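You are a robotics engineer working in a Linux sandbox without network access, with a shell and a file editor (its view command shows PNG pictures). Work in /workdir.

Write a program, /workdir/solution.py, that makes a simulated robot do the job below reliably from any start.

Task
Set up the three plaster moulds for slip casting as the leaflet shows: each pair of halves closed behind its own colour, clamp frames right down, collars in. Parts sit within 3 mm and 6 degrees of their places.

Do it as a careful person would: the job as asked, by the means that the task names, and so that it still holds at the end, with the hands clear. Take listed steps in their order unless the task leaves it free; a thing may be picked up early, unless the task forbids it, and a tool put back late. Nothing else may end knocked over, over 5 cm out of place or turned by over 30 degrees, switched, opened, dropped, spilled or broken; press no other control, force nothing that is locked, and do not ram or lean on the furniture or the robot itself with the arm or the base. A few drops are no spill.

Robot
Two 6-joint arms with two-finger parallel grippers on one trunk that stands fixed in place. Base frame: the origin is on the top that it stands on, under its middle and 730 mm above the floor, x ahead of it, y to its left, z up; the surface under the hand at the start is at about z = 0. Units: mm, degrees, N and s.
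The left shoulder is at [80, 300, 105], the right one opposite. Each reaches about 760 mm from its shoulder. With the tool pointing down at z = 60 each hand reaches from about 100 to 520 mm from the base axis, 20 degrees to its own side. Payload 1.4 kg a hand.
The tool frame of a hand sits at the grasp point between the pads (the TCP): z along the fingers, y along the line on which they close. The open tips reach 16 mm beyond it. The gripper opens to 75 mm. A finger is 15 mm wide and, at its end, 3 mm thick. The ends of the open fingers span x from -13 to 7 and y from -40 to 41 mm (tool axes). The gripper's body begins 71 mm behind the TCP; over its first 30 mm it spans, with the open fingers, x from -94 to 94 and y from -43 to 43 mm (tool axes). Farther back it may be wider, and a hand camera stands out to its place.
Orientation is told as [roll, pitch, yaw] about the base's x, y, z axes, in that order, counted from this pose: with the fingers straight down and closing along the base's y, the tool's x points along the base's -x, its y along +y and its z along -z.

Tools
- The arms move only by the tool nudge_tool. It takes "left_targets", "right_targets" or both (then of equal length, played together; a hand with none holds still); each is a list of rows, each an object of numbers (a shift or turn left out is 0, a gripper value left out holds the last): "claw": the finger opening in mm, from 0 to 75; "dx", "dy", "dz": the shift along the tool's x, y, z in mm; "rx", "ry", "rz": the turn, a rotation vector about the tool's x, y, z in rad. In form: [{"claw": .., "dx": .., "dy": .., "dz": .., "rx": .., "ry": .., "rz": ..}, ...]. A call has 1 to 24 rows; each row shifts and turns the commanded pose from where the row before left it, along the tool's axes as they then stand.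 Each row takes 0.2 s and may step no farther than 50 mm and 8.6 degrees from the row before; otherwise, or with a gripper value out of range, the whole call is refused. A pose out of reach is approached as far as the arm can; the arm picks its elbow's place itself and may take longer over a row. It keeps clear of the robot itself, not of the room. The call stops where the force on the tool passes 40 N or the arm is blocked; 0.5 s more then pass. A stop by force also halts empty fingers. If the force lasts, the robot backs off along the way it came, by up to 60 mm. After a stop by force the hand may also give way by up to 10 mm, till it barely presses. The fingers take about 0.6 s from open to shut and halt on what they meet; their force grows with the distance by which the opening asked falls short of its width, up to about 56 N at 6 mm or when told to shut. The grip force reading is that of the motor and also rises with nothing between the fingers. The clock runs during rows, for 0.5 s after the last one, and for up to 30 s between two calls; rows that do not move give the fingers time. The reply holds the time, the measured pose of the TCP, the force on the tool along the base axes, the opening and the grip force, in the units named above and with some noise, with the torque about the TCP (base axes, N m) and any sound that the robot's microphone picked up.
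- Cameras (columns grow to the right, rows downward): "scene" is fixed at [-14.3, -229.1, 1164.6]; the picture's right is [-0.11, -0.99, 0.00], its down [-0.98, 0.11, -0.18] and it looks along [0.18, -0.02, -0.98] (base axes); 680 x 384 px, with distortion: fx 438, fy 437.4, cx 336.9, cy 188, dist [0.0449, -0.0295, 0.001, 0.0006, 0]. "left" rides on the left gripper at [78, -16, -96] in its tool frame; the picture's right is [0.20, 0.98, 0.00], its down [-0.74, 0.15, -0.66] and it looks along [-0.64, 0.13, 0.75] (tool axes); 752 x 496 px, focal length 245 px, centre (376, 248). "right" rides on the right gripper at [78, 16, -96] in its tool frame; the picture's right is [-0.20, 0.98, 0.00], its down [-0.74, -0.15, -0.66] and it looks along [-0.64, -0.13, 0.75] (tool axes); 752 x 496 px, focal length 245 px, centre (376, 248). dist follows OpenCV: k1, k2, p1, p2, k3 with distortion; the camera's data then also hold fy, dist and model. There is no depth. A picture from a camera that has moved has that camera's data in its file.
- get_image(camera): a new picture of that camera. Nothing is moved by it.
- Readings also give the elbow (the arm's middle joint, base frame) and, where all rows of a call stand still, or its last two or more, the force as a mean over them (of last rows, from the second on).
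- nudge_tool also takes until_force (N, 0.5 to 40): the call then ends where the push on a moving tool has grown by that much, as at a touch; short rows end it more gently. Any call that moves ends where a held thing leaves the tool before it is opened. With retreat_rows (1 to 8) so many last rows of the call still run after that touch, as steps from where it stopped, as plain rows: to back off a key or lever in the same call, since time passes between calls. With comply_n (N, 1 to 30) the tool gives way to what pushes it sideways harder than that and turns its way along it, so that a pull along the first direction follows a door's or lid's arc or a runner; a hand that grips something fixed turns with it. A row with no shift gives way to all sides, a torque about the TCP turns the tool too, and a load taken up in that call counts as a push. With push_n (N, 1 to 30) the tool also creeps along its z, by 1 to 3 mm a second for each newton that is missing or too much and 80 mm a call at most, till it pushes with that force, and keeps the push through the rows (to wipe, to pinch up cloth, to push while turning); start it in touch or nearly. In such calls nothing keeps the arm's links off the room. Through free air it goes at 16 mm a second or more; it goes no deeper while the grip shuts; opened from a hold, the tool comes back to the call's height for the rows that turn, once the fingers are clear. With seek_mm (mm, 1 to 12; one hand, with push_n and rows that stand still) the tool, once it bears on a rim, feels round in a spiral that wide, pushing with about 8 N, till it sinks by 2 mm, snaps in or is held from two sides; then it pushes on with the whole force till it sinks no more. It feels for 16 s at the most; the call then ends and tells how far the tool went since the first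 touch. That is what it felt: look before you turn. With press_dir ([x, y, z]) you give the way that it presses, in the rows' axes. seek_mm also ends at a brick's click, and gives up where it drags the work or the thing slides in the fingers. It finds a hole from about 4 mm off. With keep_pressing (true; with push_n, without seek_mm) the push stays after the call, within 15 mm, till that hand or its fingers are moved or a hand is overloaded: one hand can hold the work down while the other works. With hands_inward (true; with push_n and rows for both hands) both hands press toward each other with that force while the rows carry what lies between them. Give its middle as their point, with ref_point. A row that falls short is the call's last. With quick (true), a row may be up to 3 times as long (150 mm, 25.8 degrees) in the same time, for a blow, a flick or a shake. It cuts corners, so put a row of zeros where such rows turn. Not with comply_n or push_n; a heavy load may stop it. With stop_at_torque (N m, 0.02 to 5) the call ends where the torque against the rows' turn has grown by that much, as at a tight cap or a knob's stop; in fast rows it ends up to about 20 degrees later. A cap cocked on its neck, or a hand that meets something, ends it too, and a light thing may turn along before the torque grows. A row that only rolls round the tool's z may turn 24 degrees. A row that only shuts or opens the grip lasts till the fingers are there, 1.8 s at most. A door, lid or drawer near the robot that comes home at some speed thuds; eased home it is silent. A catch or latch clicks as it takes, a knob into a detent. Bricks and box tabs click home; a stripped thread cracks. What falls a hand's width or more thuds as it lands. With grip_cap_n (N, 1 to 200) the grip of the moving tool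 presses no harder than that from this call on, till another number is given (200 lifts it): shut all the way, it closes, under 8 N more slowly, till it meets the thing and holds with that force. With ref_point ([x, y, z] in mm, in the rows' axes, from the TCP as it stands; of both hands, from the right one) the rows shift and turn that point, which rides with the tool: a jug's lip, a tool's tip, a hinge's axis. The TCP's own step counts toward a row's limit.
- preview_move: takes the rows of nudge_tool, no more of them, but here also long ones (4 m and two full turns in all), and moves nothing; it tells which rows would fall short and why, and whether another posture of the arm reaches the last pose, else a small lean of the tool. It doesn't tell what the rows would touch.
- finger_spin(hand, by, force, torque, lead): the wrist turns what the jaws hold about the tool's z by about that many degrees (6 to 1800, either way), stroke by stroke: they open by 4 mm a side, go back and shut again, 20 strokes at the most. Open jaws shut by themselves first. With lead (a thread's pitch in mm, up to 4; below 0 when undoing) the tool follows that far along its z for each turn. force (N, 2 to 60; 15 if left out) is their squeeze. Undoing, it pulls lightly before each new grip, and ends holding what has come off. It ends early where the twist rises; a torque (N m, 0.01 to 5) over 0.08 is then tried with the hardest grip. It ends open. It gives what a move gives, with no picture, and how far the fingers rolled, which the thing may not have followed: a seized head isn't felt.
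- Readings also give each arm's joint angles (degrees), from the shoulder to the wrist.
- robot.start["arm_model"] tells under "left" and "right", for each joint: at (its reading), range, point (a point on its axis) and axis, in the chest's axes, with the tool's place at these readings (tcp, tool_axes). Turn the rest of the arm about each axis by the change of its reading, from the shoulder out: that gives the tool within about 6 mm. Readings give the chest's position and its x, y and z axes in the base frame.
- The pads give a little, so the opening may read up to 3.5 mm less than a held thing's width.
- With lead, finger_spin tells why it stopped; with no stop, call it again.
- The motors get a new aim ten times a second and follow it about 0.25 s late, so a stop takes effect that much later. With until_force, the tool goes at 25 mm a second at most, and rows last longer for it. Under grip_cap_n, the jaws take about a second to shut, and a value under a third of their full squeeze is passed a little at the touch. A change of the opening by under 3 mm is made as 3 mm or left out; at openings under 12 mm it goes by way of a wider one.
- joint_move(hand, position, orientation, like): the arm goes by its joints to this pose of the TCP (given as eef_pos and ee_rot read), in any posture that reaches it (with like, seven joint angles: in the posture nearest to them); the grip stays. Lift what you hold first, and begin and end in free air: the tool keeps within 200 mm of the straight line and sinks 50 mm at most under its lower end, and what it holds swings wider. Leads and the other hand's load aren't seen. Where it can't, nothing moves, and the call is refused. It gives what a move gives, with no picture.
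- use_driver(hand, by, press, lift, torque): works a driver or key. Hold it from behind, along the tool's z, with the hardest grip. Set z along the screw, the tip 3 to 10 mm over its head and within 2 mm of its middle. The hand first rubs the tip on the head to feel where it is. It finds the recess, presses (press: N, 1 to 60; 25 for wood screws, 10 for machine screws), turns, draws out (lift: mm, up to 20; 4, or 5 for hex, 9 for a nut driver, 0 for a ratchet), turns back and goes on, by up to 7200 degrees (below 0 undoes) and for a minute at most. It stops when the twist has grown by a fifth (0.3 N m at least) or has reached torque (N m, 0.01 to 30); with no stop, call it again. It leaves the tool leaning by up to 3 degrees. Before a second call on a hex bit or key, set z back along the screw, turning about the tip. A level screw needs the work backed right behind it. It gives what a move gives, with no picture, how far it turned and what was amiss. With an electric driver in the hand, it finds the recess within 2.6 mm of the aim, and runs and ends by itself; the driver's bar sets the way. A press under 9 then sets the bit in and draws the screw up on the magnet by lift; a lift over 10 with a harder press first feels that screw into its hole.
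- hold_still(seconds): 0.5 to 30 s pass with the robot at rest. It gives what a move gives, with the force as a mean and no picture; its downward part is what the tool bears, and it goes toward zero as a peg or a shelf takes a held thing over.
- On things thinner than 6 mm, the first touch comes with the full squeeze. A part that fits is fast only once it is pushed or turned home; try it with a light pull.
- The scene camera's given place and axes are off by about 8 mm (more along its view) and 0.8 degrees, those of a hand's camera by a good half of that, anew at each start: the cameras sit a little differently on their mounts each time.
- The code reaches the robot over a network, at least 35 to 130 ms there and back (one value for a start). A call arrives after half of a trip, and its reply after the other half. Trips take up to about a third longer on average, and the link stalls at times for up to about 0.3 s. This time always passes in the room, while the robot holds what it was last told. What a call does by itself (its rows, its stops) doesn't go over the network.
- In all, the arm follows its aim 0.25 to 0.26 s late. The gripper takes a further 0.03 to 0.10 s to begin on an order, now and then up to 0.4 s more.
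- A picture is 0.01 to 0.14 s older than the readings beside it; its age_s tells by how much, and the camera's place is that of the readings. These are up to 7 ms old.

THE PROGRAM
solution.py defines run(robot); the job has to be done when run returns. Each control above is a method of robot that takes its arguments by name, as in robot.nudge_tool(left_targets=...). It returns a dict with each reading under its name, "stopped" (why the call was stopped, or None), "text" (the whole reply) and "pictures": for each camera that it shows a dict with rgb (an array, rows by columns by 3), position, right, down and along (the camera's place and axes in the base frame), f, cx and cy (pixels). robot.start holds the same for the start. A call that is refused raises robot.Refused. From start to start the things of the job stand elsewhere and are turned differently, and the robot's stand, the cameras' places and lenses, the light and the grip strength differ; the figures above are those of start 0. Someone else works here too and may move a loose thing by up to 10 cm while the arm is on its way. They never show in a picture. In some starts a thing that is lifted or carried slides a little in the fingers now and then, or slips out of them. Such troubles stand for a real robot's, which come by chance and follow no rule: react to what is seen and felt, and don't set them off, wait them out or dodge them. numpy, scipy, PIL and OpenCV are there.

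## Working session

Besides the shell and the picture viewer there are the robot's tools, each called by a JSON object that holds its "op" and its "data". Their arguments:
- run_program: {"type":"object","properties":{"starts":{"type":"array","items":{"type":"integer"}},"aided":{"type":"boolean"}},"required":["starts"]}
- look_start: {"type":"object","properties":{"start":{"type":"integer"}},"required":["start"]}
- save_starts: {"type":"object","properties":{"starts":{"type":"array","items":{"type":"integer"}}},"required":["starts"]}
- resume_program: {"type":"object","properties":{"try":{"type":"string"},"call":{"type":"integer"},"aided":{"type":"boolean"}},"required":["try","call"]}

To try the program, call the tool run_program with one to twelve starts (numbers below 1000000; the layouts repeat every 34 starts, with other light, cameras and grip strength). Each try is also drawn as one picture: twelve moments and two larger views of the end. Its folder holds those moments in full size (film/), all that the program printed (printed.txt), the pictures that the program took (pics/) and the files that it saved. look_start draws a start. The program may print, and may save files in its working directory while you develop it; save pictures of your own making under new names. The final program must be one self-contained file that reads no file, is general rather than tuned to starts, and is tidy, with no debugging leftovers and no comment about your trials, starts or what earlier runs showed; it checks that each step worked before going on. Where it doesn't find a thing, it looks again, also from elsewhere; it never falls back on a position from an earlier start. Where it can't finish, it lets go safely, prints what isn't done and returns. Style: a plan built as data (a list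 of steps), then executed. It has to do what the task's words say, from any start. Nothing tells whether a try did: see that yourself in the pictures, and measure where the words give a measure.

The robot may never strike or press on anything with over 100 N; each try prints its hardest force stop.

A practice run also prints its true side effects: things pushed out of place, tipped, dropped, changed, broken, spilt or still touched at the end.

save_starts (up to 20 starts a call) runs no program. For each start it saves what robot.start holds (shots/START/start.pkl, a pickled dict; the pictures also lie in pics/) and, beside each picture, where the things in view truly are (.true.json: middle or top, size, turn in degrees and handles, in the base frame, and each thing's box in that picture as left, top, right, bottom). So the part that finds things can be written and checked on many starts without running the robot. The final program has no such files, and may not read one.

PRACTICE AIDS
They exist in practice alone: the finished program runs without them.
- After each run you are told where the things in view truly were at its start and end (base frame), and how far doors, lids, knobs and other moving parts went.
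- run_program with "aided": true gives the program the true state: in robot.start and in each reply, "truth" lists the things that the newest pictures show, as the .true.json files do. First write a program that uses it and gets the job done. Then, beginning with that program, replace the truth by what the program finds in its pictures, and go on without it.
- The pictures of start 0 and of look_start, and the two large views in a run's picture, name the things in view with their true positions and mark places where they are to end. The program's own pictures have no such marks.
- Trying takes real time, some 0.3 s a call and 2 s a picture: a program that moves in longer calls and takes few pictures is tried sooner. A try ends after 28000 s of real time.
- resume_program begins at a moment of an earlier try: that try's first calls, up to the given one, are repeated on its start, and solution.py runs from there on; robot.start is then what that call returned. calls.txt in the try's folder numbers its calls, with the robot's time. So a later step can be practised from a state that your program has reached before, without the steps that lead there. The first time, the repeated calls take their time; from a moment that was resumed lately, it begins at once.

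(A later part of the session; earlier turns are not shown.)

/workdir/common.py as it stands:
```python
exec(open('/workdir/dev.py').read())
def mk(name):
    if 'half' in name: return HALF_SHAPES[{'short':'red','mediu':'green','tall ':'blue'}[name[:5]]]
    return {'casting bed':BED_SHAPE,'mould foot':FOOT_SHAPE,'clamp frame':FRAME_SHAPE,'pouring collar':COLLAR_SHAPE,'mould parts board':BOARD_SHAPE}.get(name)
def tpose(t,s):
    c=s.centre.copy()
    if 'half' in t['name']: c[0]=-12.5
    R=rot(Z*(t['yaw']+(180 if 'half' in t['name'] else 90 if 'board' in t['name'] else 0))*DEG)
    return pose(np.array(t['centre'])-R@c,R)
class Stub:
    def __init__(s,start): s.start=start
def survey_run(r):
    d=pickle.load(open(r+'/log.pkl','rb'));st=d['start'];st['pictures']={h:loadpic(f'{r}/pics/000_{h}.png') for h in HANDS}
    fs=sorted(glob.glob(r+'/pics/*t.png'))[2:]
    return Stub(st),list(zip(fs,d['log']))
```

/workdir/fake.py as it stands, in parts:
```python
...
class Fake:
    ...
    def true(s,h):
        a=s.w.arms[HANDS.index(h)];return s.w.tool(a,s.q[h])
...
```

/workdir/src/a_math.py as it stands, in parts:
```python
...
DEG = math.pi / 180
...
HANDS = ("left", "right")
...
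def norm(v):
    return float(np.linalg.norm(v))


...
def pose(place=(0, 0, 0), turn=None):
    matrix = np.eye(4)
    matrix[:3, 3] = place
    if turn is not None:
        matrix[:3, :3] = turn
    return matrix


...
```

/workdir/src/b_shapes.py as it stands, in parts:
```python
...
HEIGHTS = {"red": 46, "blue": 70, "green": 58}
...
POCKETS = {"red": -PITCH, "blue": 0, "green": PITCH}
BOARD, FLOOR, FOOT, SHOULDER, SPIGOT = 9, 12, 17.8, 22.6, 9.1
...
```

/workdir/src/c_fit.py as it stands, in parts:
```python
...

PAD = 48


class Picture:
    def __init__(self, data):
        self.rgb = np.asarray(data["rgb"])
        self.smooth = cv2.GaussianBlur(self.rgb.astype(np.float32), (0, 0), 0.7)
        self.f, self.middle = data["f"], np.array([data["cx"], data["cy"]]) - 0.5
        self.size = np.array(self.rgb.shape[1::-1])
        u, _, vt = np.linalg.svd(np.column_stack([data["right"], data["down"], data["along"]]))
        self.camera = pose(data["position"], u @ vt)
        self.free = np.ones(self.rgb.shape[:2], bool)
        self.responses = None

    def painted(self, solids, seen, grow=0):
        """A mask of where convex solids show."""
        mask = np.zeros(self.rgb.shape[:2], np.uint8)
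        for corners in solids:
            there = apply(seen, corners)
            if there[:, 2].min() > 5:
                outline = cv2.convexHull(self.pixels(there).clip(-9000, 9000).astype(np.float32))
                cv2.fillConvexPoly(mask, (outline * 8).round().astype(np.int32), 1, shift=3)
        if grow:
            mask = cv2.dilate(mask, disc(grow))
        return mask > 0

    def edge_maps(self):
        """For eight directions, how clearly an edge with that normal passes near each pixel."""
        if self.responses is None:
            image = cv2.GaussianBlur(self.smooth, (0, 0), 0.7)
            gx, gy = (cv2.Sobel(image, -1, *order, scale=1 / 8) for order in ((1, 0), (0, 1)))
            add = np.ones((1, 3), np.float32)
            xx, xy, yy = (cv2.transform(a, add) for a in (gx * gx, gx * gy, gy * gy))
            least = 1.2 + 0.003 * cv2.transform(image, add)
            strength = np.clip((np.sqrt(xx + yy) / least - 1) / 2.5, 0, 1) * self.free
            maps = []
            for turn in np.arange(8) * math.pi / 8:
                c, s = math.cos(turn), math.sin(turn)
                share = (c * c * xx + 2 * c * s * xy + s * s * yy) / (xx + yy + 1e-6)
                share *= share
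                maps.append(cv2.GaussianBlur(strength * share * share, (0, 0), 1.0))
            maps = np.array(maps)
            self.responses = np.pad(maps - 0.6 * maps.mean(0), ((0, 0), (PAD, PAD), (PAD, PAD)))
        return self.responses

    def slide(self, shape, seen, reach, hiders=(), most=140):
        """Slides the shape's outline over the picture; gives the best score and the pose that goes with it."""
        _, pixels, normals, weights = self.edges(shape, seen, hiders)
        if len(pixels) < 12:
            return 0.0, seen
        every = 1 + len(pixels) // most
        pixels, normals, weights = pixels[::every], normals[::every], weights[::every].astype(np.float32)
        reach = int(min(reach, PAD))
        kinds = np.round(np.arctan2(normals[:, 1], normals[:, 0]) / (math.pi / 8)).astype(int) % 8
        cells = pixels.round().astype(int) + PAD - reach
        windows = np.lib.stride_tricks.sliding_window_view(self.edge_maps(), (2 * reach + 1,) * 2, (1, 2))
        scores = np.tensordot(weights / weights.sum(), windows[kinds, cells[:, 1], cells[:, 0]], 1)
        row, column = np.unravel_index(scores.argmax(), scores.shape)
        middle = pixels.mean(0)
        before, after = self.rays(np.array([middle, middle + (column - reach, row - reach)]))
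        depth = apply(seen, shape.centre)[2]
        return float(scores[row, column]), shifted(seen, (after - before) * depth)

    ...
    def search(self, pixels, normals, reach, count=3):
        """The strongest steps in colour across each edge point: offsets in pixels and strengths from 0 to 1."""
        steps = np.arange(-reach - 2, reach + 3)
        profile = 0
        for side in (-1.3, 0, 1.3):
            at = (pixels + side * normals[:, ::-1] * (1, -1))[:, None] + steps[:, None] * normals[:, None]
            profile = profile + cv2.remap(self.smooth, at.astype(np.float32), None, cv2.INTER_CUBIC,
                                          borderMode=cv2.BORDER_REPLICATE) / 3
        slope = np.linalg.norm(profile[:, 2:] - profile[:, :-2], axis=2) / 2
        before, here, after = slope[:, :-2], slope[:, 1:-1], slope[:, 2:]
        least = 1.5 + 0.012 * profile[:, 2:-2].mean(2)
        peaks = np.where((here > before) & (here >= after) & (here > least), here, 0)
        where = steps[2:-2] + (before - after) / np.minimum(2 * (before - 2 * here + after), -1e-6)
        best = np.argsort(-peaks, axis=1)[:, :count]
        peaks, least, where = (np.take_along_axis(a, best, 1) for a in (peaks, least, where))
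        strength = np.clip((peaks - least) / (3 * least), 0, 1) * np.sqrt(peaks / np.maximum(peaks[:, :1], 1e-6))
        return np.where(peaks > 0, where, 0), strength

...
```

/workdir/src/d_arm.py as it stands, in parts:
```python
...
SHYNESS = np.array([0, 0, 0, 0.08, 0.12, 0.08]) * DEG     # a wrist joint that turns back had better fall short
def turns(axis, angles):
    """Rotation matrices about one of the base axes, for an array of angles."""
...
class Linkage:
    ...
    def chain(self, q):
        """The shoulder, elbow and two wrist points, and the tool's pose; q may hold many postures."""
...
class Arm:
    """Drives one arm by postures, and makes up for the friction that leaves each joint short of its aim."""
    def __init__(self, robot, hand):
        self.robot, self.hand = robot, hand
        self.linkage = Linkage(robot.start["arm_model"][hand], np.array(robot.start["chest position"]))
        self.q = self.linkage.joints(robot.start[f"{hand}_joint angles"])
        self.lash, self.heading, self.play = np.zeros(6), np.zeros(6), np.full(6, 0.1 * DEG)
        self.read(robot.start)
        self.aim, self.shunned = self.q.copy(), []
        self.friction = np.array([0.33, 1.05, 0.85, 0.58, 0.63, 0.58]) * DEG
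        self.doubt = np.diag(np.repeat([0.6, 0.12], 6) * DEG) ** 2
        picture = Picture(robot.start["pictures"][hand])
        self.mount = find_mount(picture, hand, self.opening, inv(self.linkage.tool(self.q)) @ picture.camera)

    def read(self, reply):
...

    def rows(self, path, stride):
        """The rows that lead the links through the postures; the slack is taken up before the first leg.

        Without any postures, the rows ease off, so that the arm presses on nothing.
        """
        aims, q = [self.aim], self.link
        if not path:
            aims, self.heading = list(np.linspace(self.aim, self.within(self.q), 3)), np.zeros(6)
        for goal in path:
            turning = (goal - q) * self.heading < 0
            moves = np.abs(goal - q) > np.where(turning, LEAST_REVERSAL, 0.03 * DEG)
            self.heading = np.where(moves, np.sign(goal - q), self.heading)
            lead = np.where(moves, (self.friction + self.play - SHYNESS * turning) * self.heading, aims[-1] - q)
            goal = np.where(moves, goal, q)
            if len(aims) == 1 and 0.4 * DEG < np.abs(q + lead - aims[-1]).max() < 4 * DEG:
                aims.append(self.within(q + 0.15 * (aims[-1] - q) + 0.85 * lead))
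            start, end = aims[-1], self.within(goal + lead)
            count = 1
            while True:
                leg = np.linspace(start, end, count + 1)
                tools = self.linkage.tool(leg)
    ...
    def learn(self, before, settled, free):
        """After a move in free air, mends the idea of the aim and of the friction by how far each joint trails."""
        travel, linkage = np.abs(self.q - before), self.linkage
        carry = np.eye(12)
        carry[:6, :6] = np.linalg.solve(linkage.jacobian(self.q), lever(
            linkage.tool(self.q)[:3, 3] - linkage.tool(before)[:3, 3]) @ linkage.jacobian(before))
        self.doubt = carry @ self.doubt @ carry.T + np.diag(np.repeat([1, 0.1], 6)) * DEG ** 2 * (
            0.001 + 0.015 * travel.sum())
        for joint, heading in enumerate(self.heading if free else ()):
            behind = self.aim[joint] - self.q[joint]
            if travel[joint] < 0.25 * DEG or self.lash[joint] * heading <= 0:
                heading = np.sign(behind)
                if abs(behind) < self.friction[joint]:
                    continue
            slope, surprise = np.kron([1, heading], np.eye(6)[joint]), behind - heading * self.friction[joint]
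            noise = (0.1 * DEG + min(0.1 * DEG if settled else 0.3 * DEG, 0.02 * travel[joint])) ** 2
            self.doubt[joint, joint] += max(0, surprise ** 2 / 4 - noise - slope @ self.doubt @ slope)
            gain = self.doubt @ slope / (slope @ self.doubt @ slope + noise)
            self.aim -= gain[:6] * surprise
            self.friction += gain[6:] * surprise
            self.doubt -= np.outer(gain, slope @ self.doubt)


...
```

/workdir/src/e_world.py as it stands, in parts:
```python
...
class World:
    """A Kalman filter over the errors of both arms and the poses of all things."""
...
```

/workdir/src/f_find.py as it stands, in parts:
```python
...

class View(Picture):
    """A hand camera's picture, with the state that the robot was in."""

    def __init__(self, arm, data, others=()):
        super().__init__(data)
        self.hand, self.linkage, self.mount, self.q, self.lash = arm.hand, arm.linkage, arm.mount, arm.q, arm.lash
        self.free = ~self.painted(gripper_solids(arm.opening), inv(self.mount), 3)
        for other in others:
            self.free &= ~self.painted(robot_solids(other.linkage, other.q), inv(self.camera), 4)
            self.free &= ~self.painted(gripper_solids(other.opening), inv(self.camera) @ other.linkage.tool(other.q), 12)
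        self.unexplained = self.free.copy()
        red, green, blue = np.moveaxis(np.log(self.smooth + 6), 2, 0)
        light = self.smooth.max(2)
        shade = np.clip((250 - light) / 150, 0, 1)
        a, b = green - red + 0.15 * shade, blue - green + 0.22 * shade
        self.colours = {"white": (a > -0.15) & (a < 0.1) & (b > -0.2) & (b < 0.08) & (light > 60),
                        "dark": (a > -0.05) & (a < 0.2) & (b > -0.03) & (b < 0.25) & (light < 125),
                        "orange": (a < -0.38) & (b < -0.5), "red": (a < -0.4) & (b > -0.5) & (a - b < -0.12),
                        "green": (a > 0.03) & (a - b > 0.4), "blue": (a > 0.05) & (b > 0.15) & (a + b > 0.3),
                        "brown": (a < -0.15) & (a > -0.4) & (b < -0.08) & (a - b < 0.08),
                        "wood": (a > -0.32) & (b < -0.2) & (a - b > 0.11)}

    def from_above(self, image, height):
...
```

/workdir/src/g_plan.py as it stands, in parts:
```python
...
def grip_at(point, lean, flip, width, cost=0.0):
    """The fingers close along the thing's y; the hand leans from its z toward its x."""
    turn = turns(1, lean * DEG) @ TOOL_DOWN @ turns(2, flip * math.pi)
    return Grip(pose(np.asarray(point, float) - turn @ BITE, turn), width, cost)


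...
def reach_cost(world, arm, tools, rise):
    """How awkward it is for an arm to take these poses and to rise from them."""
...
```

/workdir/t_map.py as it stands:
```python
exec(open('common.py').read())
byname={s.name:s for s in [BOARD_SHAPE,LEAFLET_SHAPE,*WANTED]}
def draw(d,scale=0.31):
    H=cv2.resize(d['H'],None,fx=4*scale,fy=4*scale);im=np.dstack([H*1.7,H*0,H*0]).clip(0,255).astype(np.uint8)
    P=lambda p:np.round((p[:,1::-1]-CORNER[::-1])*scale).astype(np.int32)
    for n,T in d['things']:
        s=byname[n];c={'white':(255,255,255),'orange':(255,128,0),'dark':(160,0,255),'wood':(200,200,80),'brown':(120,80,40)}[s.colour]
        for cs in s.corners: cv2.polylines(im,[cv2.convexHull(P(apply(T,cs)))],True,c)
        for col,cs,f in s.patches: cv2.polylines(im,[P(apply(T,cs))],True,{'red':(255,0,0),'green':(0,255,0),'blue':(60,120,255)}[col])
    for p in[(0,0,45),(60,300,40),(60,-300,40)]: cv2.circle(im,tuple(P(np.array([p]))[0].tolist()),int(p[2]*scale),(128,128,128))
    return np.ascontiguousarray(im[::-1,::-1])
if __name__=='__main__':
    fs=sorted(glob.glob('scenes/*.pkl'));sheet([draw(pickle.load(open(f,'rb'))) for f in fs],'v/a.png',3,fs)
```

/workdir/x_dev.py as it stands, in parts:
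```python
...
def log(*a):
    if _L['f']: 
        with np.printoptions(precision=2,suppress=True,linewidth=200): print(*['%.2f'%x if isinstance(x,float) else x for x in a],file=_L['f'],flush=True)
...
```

View /workdir/v/a.png

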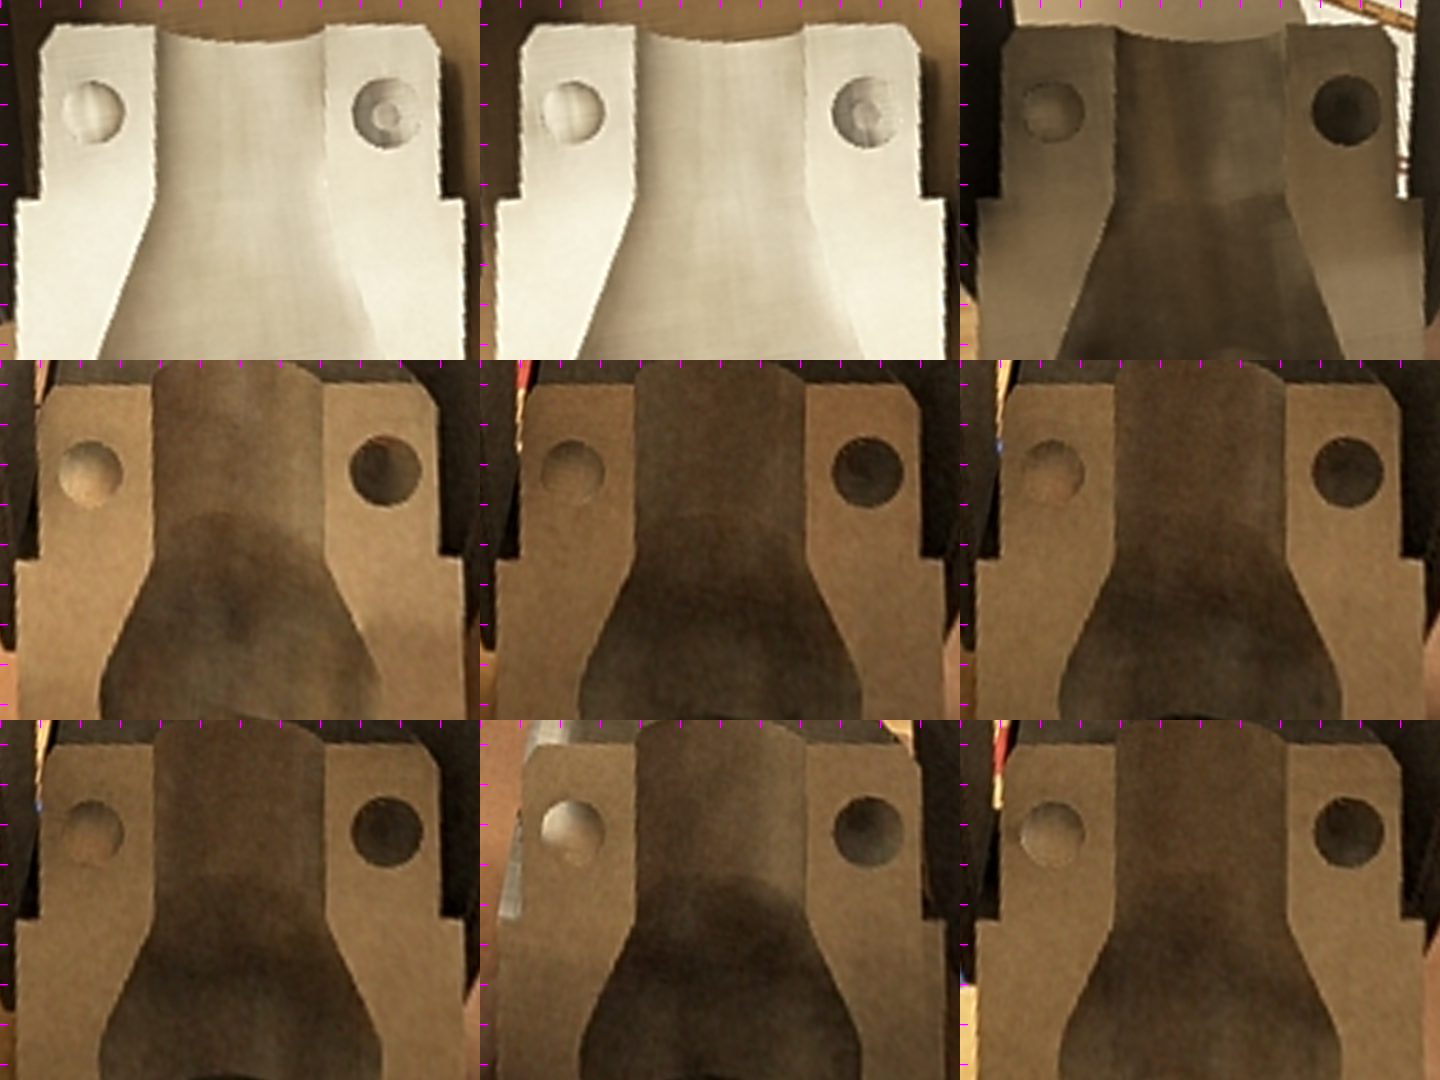

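```bash
cd /workdir && export OMP_NUM_THREADS=1 OPENBLAS_NUM_THREADS=1; for f in runs/01[3-6]_*/log.txt; do echo "$f picks $(grep -c '^closed' $f) slips $(grep -c 'slipped' $f) lost $(grep -c 'not where' $f)"; done; grep -h -A8 "slipped" runs/01[3-6]_*/log.txt | grep "==" | cut -c1-120| head -20; cat t_plan.py; cat tab.py | head -20
```

```text
runs/013_start110/log.txt picks 1 slips 0 lost 0
runs/014_start110/log.txt picks 0 slips 0 lost 0
runs/015_start102/log.txt picks 4 slips 1 lost 0
runs/015_start108/log.txt picks 2 slips 0 lost 0
runs/015_start110/log.txt picks 11 slips 0 lost 0
runs/016_start102/log.txt picks 2 slips 0 lost 0
runs/016_start105/log.txt picks 24 slips 0 lost 1
runs/016_start110/log.txt picks 0 slips 0 lost 0
runs/016_start112/log.txt picks 26 slips 0 lost 1
runs/016_start119/log.txt picks 21 slips 0 lost 1
runs/016_start121/log.txt picks 31 slips 0 lost 0
== TROUBLE the foot slipped out
exec(open('t_map.py').read().split("if __name__")[0]);import sys,copy
rb,_=survey_run('runs/009_start102');ARMS=[Arm(rb,h) for h in HANDS]
def scene(d):
    W=World(ARMS);W.errors=d['errors'];S=Sight(None,W)
    for n,T in d['things']: W.add(byname[n],T,spread(1,1))
    S.board,S.leaflet=W.things[:2];S.cloth=d['H'];return W,S
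def dry(d):
    W,S=scene(d);bed=[t for t in W.things if t.shape is BED_SHAPE][0];done={};out=[]
    for stage in leaflet_steps():
        todo=list(stage)
        while todo:
            opts=[];routers={}
            for st in todo:
                for t in W.things:
                    if t.shape is st.shape and t not in done.values():
                        r=routers.setdefault(t,None) or Router(S,t);routers[t]=r;goal=bed.pose@st.place
                        m=r.route(goal,ending(r,st,goal,[p for s,p in done.items() if s.colour==st.colour]))
                        if m: opts.append((m.cost,st,t,m))
            if not opts: out.append('FAIL:%s %s'%([str(s) for s in todo],[(desc(t),np.isfinite(r.first).any()) for t,r in routers.items()]));return out
            c,st,t,m=min(opts,key=lambda o:o[0]);txt=''
            for k in range(5):
                txt+='%s%d'%(m.arm.hand[0],round(angle(m.grip.pose[:3,2],-Z)/DEG));t.pose=m.goal
                if m.final: break
                r=Router(S,t);goal=bed.pose@st.place;m=r.route(goal,ending(r,st,goal,[p for s,p in done.items() if s.colour==st.colour]))
            out.append('%s:%.0f'%(txt,c));done[st]=t;todo.remove(st)
        out.append('|')
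    return out
def desc(t): return '%s(%d,%d t%d)'%(t.shape.name,*t.centre[:2],angle(t.pose[2,:3],Z)/DEG)
if __name__=='__main__':
    for f in sorted(glob.glob('scenes/*.pkl'))[int(sys.argv[1])::2]:
        t0=time.time();o=dry(pickle.load(open(f,'rb')));print(f[7:-4],'%.0fs'%(time.time()-t0),' '.join(o),flush=True)
import json,glob
for i in range(34):
    th={}
    for c in ['scene','left','right']:
        for t in json.load(open(f'shots/{i}/pics/000_{c}.true.json'))['things']:
            th[(t['name'],tuple(t['centre']))]=t
    out=[]
    for k in sorted(th):
        t=th[k]
        n={'casting bed':'BED','mould foot':'F','short mould half':'S','medium mould half':'M','tall mould half':'T','clamp frame':'C','pouring collar':'P'}.get(t['name'],t['name'])
        c=[int(x) for x in t['centre']]
        s=f"{n}({c[0]},{c[1]},{c[2]}"
        if n not in 'P': s+=f" y{int(t.get('yaw',999))}"
        if t.get('tilt',0)>0: s+=f" t{t['tilt']}"
        out.append(s+')')
    print(i,len(out),' '.join(out))
```

```bash
cd /workdir && export OMP_NUM_THREADS=1 OPENBLAS_NUM_THREADS=1; cat > t_pinch.py <<'E'
exec(open('t_map.py').read().split("if __name__")[0]);import sys,json
rb,_=survey_run('runs/009_start102');ARMS=[Arm(rb,h) for h in HANDS];W=World(ARMS)
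for i in range(34):
    t=[t for c in ('scene','left','right') for t in json.load(open(f'shots/{i}/pics/000_{c}.true.json'))['things'] if t['name']=='casting bed'][0]
    bed=pose([*t['centre'][:2],9],turns(2,t['yaw']*DEG))@pose((0,3,0));out=[]
    for c in POCKETS:
        place=bed@pose((POCKETS[c],0,29.8));z=HEIGHTS[c]-SHOULDER-8
        tools=np.array([place@pose(turn=turns(2,s*math.pi/2))@grip_at((0,0,z),lean,0,56).pose for s in (1,3) for lean in range(-40,41,10)])
        cs=[reach_cost(W,a,tools,45) for a in ARMS]
        out.append('(%d,%d) L%.1f R%.1f'%(*place[:2,3],cs[0].min(),cs[1].min()))
    print(i,'yaw',int(t['yaw']),' | '.join(out))
E
python t_pinch.py
```

```text
0 yaw 169 (210,-180) L0.3 R0.0 | (107,-160) L0.3 R0.3 | (4,-140) L0.3 R0.0
1 yaw 126 (263,-60) L0.3 R0.0 | (201,24) L0.0 R0.1 | (139,109) L0.0 R0.1
2 yaw 6 (138,37) L0.0 R0.0 | (242,47) L0.1 R0.1 | (347,58) L0.1 R0.3
3 yaw -89 (231,288) L0.3 Rinf | (232,183) L0.0 R1.6 | (234,78) L0.0 R0.2
4 yaw -173 (391,94) L0.1 R0.7 | (287,82) L0.1 R0.3 | (183,69) L0.0 R0.1
5 yaw -81 (257,166) L0.0 R0.7 | (273,62) L0.1 R0.3 | (290,-41) L0.1 R0.1
6 yaw -24 (181,6) L0.0 R0.0 | (277,-36) L0.3 R0.1 | (373,-78) L0.6 R0.1
7 yaw 50 (139,-83) L0.1 R0.0 | (206,-3) L0.1 R0.1 | (274,77) L0.0 R0.9
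8 yaw 171 (333,-17) L0.1 R0.1 | (229,0) L0.1 R0.1 | (125,15) L0.0 R0.1
9 yaw -5 (177,22) L0.0 R0.0 | (282,12) L0.1 R0.1 | (386,3) L0.3 R0.3
10 yaw -161 (365,-19) L0.2 R0.1 | (265,-53) L0.1 R0.1 | (166,-88) L0.1 R0.0
11 yaw 87 (277,-157) L0.8 R0.0 | (283,-52) L0.3 R0.1 | (288,52) L0.1 R0.3
12 yaw 144 (317,-125) L0.7 R0.0 | (232,-63) L0.3 R0.1 | (147,-1) L0.0 R0.0
13 yaw 151 (326,70) L0.0 R0.3 | (234,121) L0.0 R0.3 | (142,172) L4.1 R0.3
14 yaw 172 (295,-139) L0.3 R0.0 | (191,-124) L0.3 R0.0 | (87,-110) L0.1 R0.0
15 yaw -60 (194,319) L1.4 Rinf | (246,228) L0.0 R1.2 | (299,137) L0.0 R0.7
16 yaw 90 (219,-8) L0.0 R0.0 | (219,97) L0.0 R0.3 | (219,202) L0.0 Rinf
17 yaw 49 (216,107) L0.0 R0.1 | (285,186) L0.0 Rinf | (354,266) L0.0 Rinf
18 yaw -180 (401,168) L0.0 R1.2 | (296,168) L0.0 R0.7 | (191,168) L0.0 R0.3
19 yaw 17 (134,37) L0.0 R0.0 | (235,67) L0.1 R0.3 | (335,98) L0.1 R0.7
20 yaw -164 (346,32) L0.1 R0.3 | (245,3) L0.1 R0.1 | (144,-25) L0.1 R0.0
21 yaw 167 (370,97) L0.0 R0.3 | (268,121) L0.0 R0.3 | (166,144) L0.0 R0.3
22 yaw 7 (162,33) L0.0 R0.0 | (266,45) L0.1 R0.2 | (370,58) L0.1 R0.5
23 yaw 81 (143,-74) L0.0 R0.0 | (160,29) L0.0 R0.1 | (176,133) L0.0 Rinf
24 yaw 141 (299,-143) L0.7 R0.0 | (218,-77) L0.3 R0.0 | (136,-11) L0.0 R0.0
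25 yaw 2 (149,-39) L0.1 R0.0 | (254,-36) L0.1 R0.1 | (359,-32) L0.3 R0.1
26 yaw -155 (370,124) L0.1 R0.9 | (275,80) L0.1 R0.3 | (180,35) L0.0 R0.1
27 yaw 92 (230,-3) L0.0 R0.0 | (227,101) L0.0 R0.3 | (223,206) L0.0 Rinf
28 yaw 171 (294,105) L0.0 R0.3 | (190,122) L0.0 R0.3 | (86,138) L0.7 R0.3
29 yaw -174 (339,174) L0.0 R1.2 | (235,164) L0.0 R0.7 | (130,153) L0.7 R0.3
30 yaw -180 (401,-156) L1.2 R0.0 | (296,-156) L0.7 R0.0 | (191,-156) L0.3 R0.0
31 yaw -93 (261,191) L0.0 R2.1 | (255,86) L0.1 R0.3 | (250,-18) L0.1 R0.1
32 yaw 40 (197,-41) L0.1 R0.0 | (278,26) L0.1 R0.3 | (358,93) L0.1 Rinf
33 yaw 76 (254,-18) L0.1 R0.0 | (280,83) L0.1 R0.7 | (305,185) L0.0 Rinf
```

```bash
cd /workdir && cp -r src old/v2
python - <<'E'
import re
def sub(f,a,b,n=1):
    s=open(f).read();assert s.count(a)>=1,(f,a);assert n!=1 or s.count(a)==1,(f,a,s.count(a));open(f,'w').write(s.replace(a,b))
f='src/d_arm.py'
sub(f,"np.array([0.33, 1.05, 0.85, 0.58, 0.63, 0.58]) * DEG","np.array([0.27, 0.97, 0.84, 0.56, 0.62, 0.52]) * DEG")
sub(f,"np.repeat([0.6, 0.12], 6)","np.repeat([0.6, 0.08], 6)")
sub(f,"np.repeat([1, 0.1], 6)","np.repeat([1, 0.02], 6)")
sub(f,'''    def rows(self, path, stride):''','''    def burden(self, q):
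        """By how much each joint's friction is scaled in a posture: the shoulder's grows with the reach."""
        reach = norm((self.linkage.chain(q)[0][-1] - self.linkage.base)[:2])
        return np.array([1, max(0.35, reach / 330), 1, 1, 1, 1])

    def rows(self, path, stride):''')
sub(f,"lead = np.where(moves, (self.friction + self.play - SHYNESS * turning) * self.heading, aims[-1] - q)",
"""lead = self.friction * self.burden(goal) + self.play - SHYNESS * turning
            lead = np.where(moves, lead * self.heading, aims[-1] - q)""")
sub(f,"travel, linkage = np.abs(self.q - before), self.linkage","travel, linkage, burden = np.abs(self.q - before), self.linkage, self.burden(self.q)")
sub(f,"            behind = self.aim[joint] - self.q[joint]\n","            behind, band = self.aim[joint] - self.q[joint], self.friction[joint] * burden[joint]\n")
sub(f,"if abs(behind) < self.friction[joint]:","if abs(behind) < band:")
sub(f,"np.kron([1, heading], np.eye(6)[joint]), behind - heading * self.friction[joint]","np.kron([1, heading * burden[joint]], np.eye(6)[joint]), behind - heading * band")
f='src/c_fit.py'
sub(f,"PAD = 48\n","PAD = 48\nFINE = 64                         # pictures are kept as whole numbers, in this many steps to a grey level\n")
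sub(f,'''        self.rgb = np.asarray(data["rgb"])
        self.smooth = cv2.GaussianBlur(self.rgb.astype(np.float32), (0, 0), 0.7)
''','''        self.rgb = np.asarray(data["rgb"]) if "KEEP" in globals() else None  #DEV
        self.smooth = cv2.GaussianBlur(np.asarray(data["rgb"], np.int16) * FINE, (0, 0), 0.7)
''')
sub(f,"np.array(self.rgb.shape[1::-1])","np.array(self.smooth.shape[1::-1])")
sub(f,"np.ones(self.rgb.shape[:2], bool)","np.ones(self.smooth.shape[:2], bool)")
sub(f,"np.zeros(self.rgb.shape[:2], np.uint8)","np.zeros(self.free.shape, np.uint8)")
sub(f,"cv2.GaussianBlur(self.smooth, (0, 0), 0.7)","cv2.GaussianBlur(self.smooth.astype(np.float32) / FINE, (0, 0), 0.7)")
sub(f,'''            maps = np.array(maps)
            self.responses = np.pad(maps - 0.6 * maps.mean(0), ((0, 0), (PAD, PAD), (PAD, PAD)))''','''            maps = 127 * np.array(maps)
            self.responses = np.pad((maps - 0.6 * maps.mean(0)).round().astype(np.int8), ((0, 0), (PAD, PAD), (PAD, PAD)))''')
sub(f,"np.tensordot(weights / weights.sum(), windows[kinds, cells[:, 1], cells[:, 0]], 1)","np.tensordot(weights / weights.sum() / 127, windows[kinds, cells[:, 1], cells[:, 0]], 1)")
sub(f,"borderMode=cv2.BORDER_REPLICATE) / 3","borderMode=cv2.BORDER_REPLICATE) / (3 * FINE)")
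f='src/f_find.py'
sub(f,'''        red, green, blue = np.moveaxis(np.log(self.smooth + 6), 2, 0)
        light = self.smooth.max(2)
        shade = np.clip((250 - light) / 150, 0, 1)
        a, b = green - red + 0.15 * shade, blue - green + 0.22 * shade
        self.colours = {"white": (a > -0.15) & (a < 0.1) & (b > -0.2) & (b < 0.08) & (light > 60),
                        "dark": (a > -0.05) & (a < 0.2) & (b > -0.03) & (b < 0.25) & (light < 125),
                        "orange": (a < -0.38) & (b < -0.5), "red": (a < -0.4) & (b > -0.5) & (a - b < -0.12),
                        "green": (a > 0.03) & (a - b > 0.4), "blue": (a > 0.05) & (b > 0.15) & (a + b > 0.3),
                        "brown": (a < -0.15) & (a > -0.4) & (b < -0.08) & (a - b < 0.08),
                        "wood": (a > -0.32) & (b < -0.2) & (a - b > 0.11)}
''','''
    @functools.cached_property
    def palette(self):
        """For each pixel, one bit for each of the COLOURS."""
        image = self.smooth.astype(np.float32) / FINE
        red, green, blue = np.moveaxis(np.log(image + 6), 2, 0)
        light = image.max(2)
        shade = np.clip((250 - light) / 150, 0, 1)
        a, b = green - red + 0.15 * shade, blue - green + 0.22 * shade
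        return np.packbits([test(a, b, light) for test in COLOURS.values()], 0, "little")[0]

    def coloured(self, colour):
        return self.palette & (1 << list(COLOURS).index(colour)) > 0
''')
sub(f,'''class View(Picture):''','''# Tests on a pixel's log ratios of green to red and of blue to green, and on its brightness.
COLOURS = {"white": lambda a, b, light: (a > -0.15) & (a < 0.1) & (b > -0.2) & (b < 0.08) & (light > 60),
           "dark": lambda a, b, light: (a > -0.05) & (a < 0.2) & (b > -0.03) & (b < 0.25) & (light < 125),
           "orange": lambda a, b, light: (a < -0.38) & (b < -0.5),
           "red": lambda a, b, light: (a < -0.4) & (b > -0.5) & (a - b < -0.12),
           "green": lambda a, b, light: (a > 0.03) & (a - b > 0.4),
           "blue": lambda a, b, light: (a > 0.05) & (b > 0.15) & (a + b > 0.3),
           "brown": lambda a, b, light: (a < -0.15) & (a > -0.4) & (b < -0.08) & (a - b < 0.08),
           "wood": lambda a, b, light: (a > -0.32) & (b < -0.2) & (a - b > 0.11)}


class View(Picture):''')
s=open(f).read();s=re.sub(r'\.colours\[([^\]]+)\]',r'.coloured(\1)',s);open(f,'w').write(s)
E
sed -i 's/^/&/' common.py; head -c 1500 common.py; echo; head -c 600 dev.py; echo; cat t_find.py | head -30; grep -h "^closed" runs/016_*/log.txt | awk '{print int($2*2)/2}' | sort -n | uniq -c | tr '\n' ';'
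```

```text
exec(open('/workdir/dev.py').read())
def mk(name):
    if 'half' in name: return HALF_SHAPES[{'short':'red','mediu':'green','tall ':'blue'}[name[:5]]]
    return {'casting bed':BED_SHAPE,'mould foot':FOOT_SHAPE,'clamp frame':FRAME_SHAPE,'pouring collar':COLLAR_SHAPE,'mould parts board':BOARD_SHAPE}.get(name)
def tpose(t,s):
    c=s.centre.copy()
    if 'half' in t['name']: c[0]=-12.5
    R=rot(Z*(t['yaw']+(180 if 'half' in t['name'] else 90 if 'board' in t['name'] else 0))*DEG)
    return pose(np.array(t['centre'])-R@c,R)
class Stub:
    def __init__(s,start): s.start=start
def survey_run(r):
    d=pickle.load(open(r+'/log.pkl','rb'));st=d['start'];st['pictures']={h:loadpic(f'{r}/pics/000_{h}.png') for h in HANDS}
    fs=sorted(glob.glob(r+'/pics/*t.png'))[2:]
    return Stub(st),list(zip(fs,d['log']))

import glob,json,os,pickle,time
from PIL import Image
for _f in sorted(glob.glob('/workdir/src/*.py')): exec(compile(open(_f).read(),_f,'exec'))
exec(open('/workdir/x_dev.py').read())
np.set_printoptions(precision=2,suppress=True,linewidth=170)
def loadpic(f):
    d=json.load(open(f[:-4]+'.json'));d['rgb']=np.array(Image.open(f).convert('RGB'));return d
def overlay(pic,items,scale=4,r=None,size=None):
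    """items: (shape,seen). returns upright crop"""
    px=np.vstack([pic.edges(s,T)[1] for s,T in items])
    if r=='full': x0,y0,x1,y1=0,0,pic.size[0],pic.size[1]
    else:
        c=(px.min(0)
exec(open('t_board.py').read().split("if __name__")[0])
SH={'bed':'B','foot':'F','frame':'C','collar':'P','red half':'S','green half':'M','blue half':'T'}
def desc(shape,T):
    c=apply(T,shape.centre);up=T[2,:3];return '%s(%d,%d,%d t%d)'%(SH.get(shape.name,shape.name),*c,angle(up,Z)/DEG)
def match(st,shape,T):
    c=apply(T,shape.centre);th=[t for t in truths(st) if mk(t['name']) not in(None,BOARD_SHAPE)]
    t=min(th,key=lambda t:norm(t['centre']-c))
    if norm(t['centre']-c)>40: return '?'
    ok=mk(t['name']) is shape and abs(t['tilt']-angle(T[2,:3],Z)/DEG)<8
    if ok and t['tilt']<20 and shape is not COLLAR_SHAPE: ok=min(norm(offset(tpose(t,shape)@w,T)[5:]) for w in shape.twins)<10*DEG
    return '' if ok else 'X'
if __name__=='__main__':
  for r in sorted(glob.glob('runs/009*'))[int(sys.argv[1])::2]:
    st=int(r.split('start')[1]);t0=time.time();arms,W,views=load_survey(r);S=Sight(None,W)
    for v in views: v.camera=W.camera(v)
    S.settle(views);t1=time.time();S.take_stock(views);H=S.clutter(views)
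    print(st,'%.0f+%.0fs'%(t1-t0,time.time()-t1),[s.name for s in S.missing()],' '.join(desc(t.shape,t.pose)+match(st,t.shape,t.pose) for t in W.things[2:] if match(st,t.shape,t.pose)),H.max(),flush=True)
    pickle.dump(dict(things=[(t.shape.name,t.pose) for t in W.things],H=H,errors=W.errors),open(f'scenes/{st}.pkl','wb'))
      6 40.5;      1 41;     24 55;     38 55.5;     30 57;      5 57.5;
```

```bash
cd /workdir && grep -h "^preview" runs/01[3-6]_*/log.txt | cut -c1-420 | sort | uniq | head -5; grep -ho "(row [0-9]*: [^;]*;" runs/0*/log.txt | sed 's/row [0-9]*//' | sort | uniq -c; grep -n "preview" -A12 fake.py | head -30; cat x_short.py; cat build.py
```

```text
preview left hand would fall short: row 15, 16, 17, 18, 19, 20, 21, 22, 23 (row 15: the arm would meet the robot's body; short by 54.0 mm and 2.0 degrees; no clear posture reaches the last pose from here)
preview right hand would fall short: row 23 (row 23: the arm would meet the robot's body; short by 13.0 mm and 0.0 degrees; no clear posture reaches the last pose from here; it does with the tool turned by [-10.0, 11.0, -2.0] degrees about the base axes)
preview right hand would fall short: row 23 (row 23: the arm would meet the robot's body; short by 8.0 mm and 0.0 degrees; no clear posture reaches the last pose from here; it does with the tool turned by [-10.0, 11.0, 1.0] degrees about the base axes)
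     15 (: the arm would meet the other arm;
     37 (: the arm would meet the robot's body;
55:    def preview_move(s,**k): return dict(text='every row is in reach')
56-    def drop(s,h,slip=False):
57-        t,G=s.held.pop(h);sh,T=t;bed=next(o[1] for o in s.things if o[0] is BED_SHAPE)
58-        for st in sum(_all_steps(),[]):
59-            if st.shape is sh and not slip:
60-                e=min((offset(bed@st.place,T@tw) for tw in sh.twins),key=lambda e:norm(e[3:]))
61-                if norm(e[:2])<3 and norm(e[3:])<.2: t[1]=stepped(bed@st.place,e*[1,1,0,0,0,1]);return
62-        up=max(sh.ups,key=lambda a:T[2,:3]@a);T=pose(T[:3,3],aligning(T[:3,:3]@up,Z)@T[:3,:3])
63-        while any(o is not t and o[0] is not BOARD_SHAPE and np.linalg.norm(apply(o[1],shape_points(o[0]))[:,:2]-apply(T,sh.centre)[:2],axis=1).min()<(42 if slip else 20) for o in s.things): T[:2,3]+=s.rng.normal(0,10,2)
64-        T[2,3]+=9*(on_board(s.things[0][1],T[:3,3])>0)-apply(T,sh.outline)[:,2].min();t[1]=T
65-    def get_image(s,camera):
66-        h=camera;C=s.true(h)@s.mount[h];back=inv(C);S=2;f=245*S;W,H=752*S,496*S
67-        im=np.full((H,W,3),(190,165,110),np.float32);zb=np.zeros((H,W),np.float32);light=unit((.3,.5,.8))
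_steps=leaflet_steps
def leaflet_steps(): return _steps()[:1]
import sys,glob,re
# build.py dev [extra.py ...] | final
s=''.join(open(f).read() for f in sorted(glob.glob('/workdir/src/*.py')))
if sys.argv[1]=='final': s=''.join(l for l in s.splitlines(True) if not l.rstrip().endswith('#DEV'))
else:
    for f in sys.argv[2:]+['/workdir/x_dev.py']: s+='\n\n'+open(f).read()
open('/workdir/solution.py','w').write(s)
```

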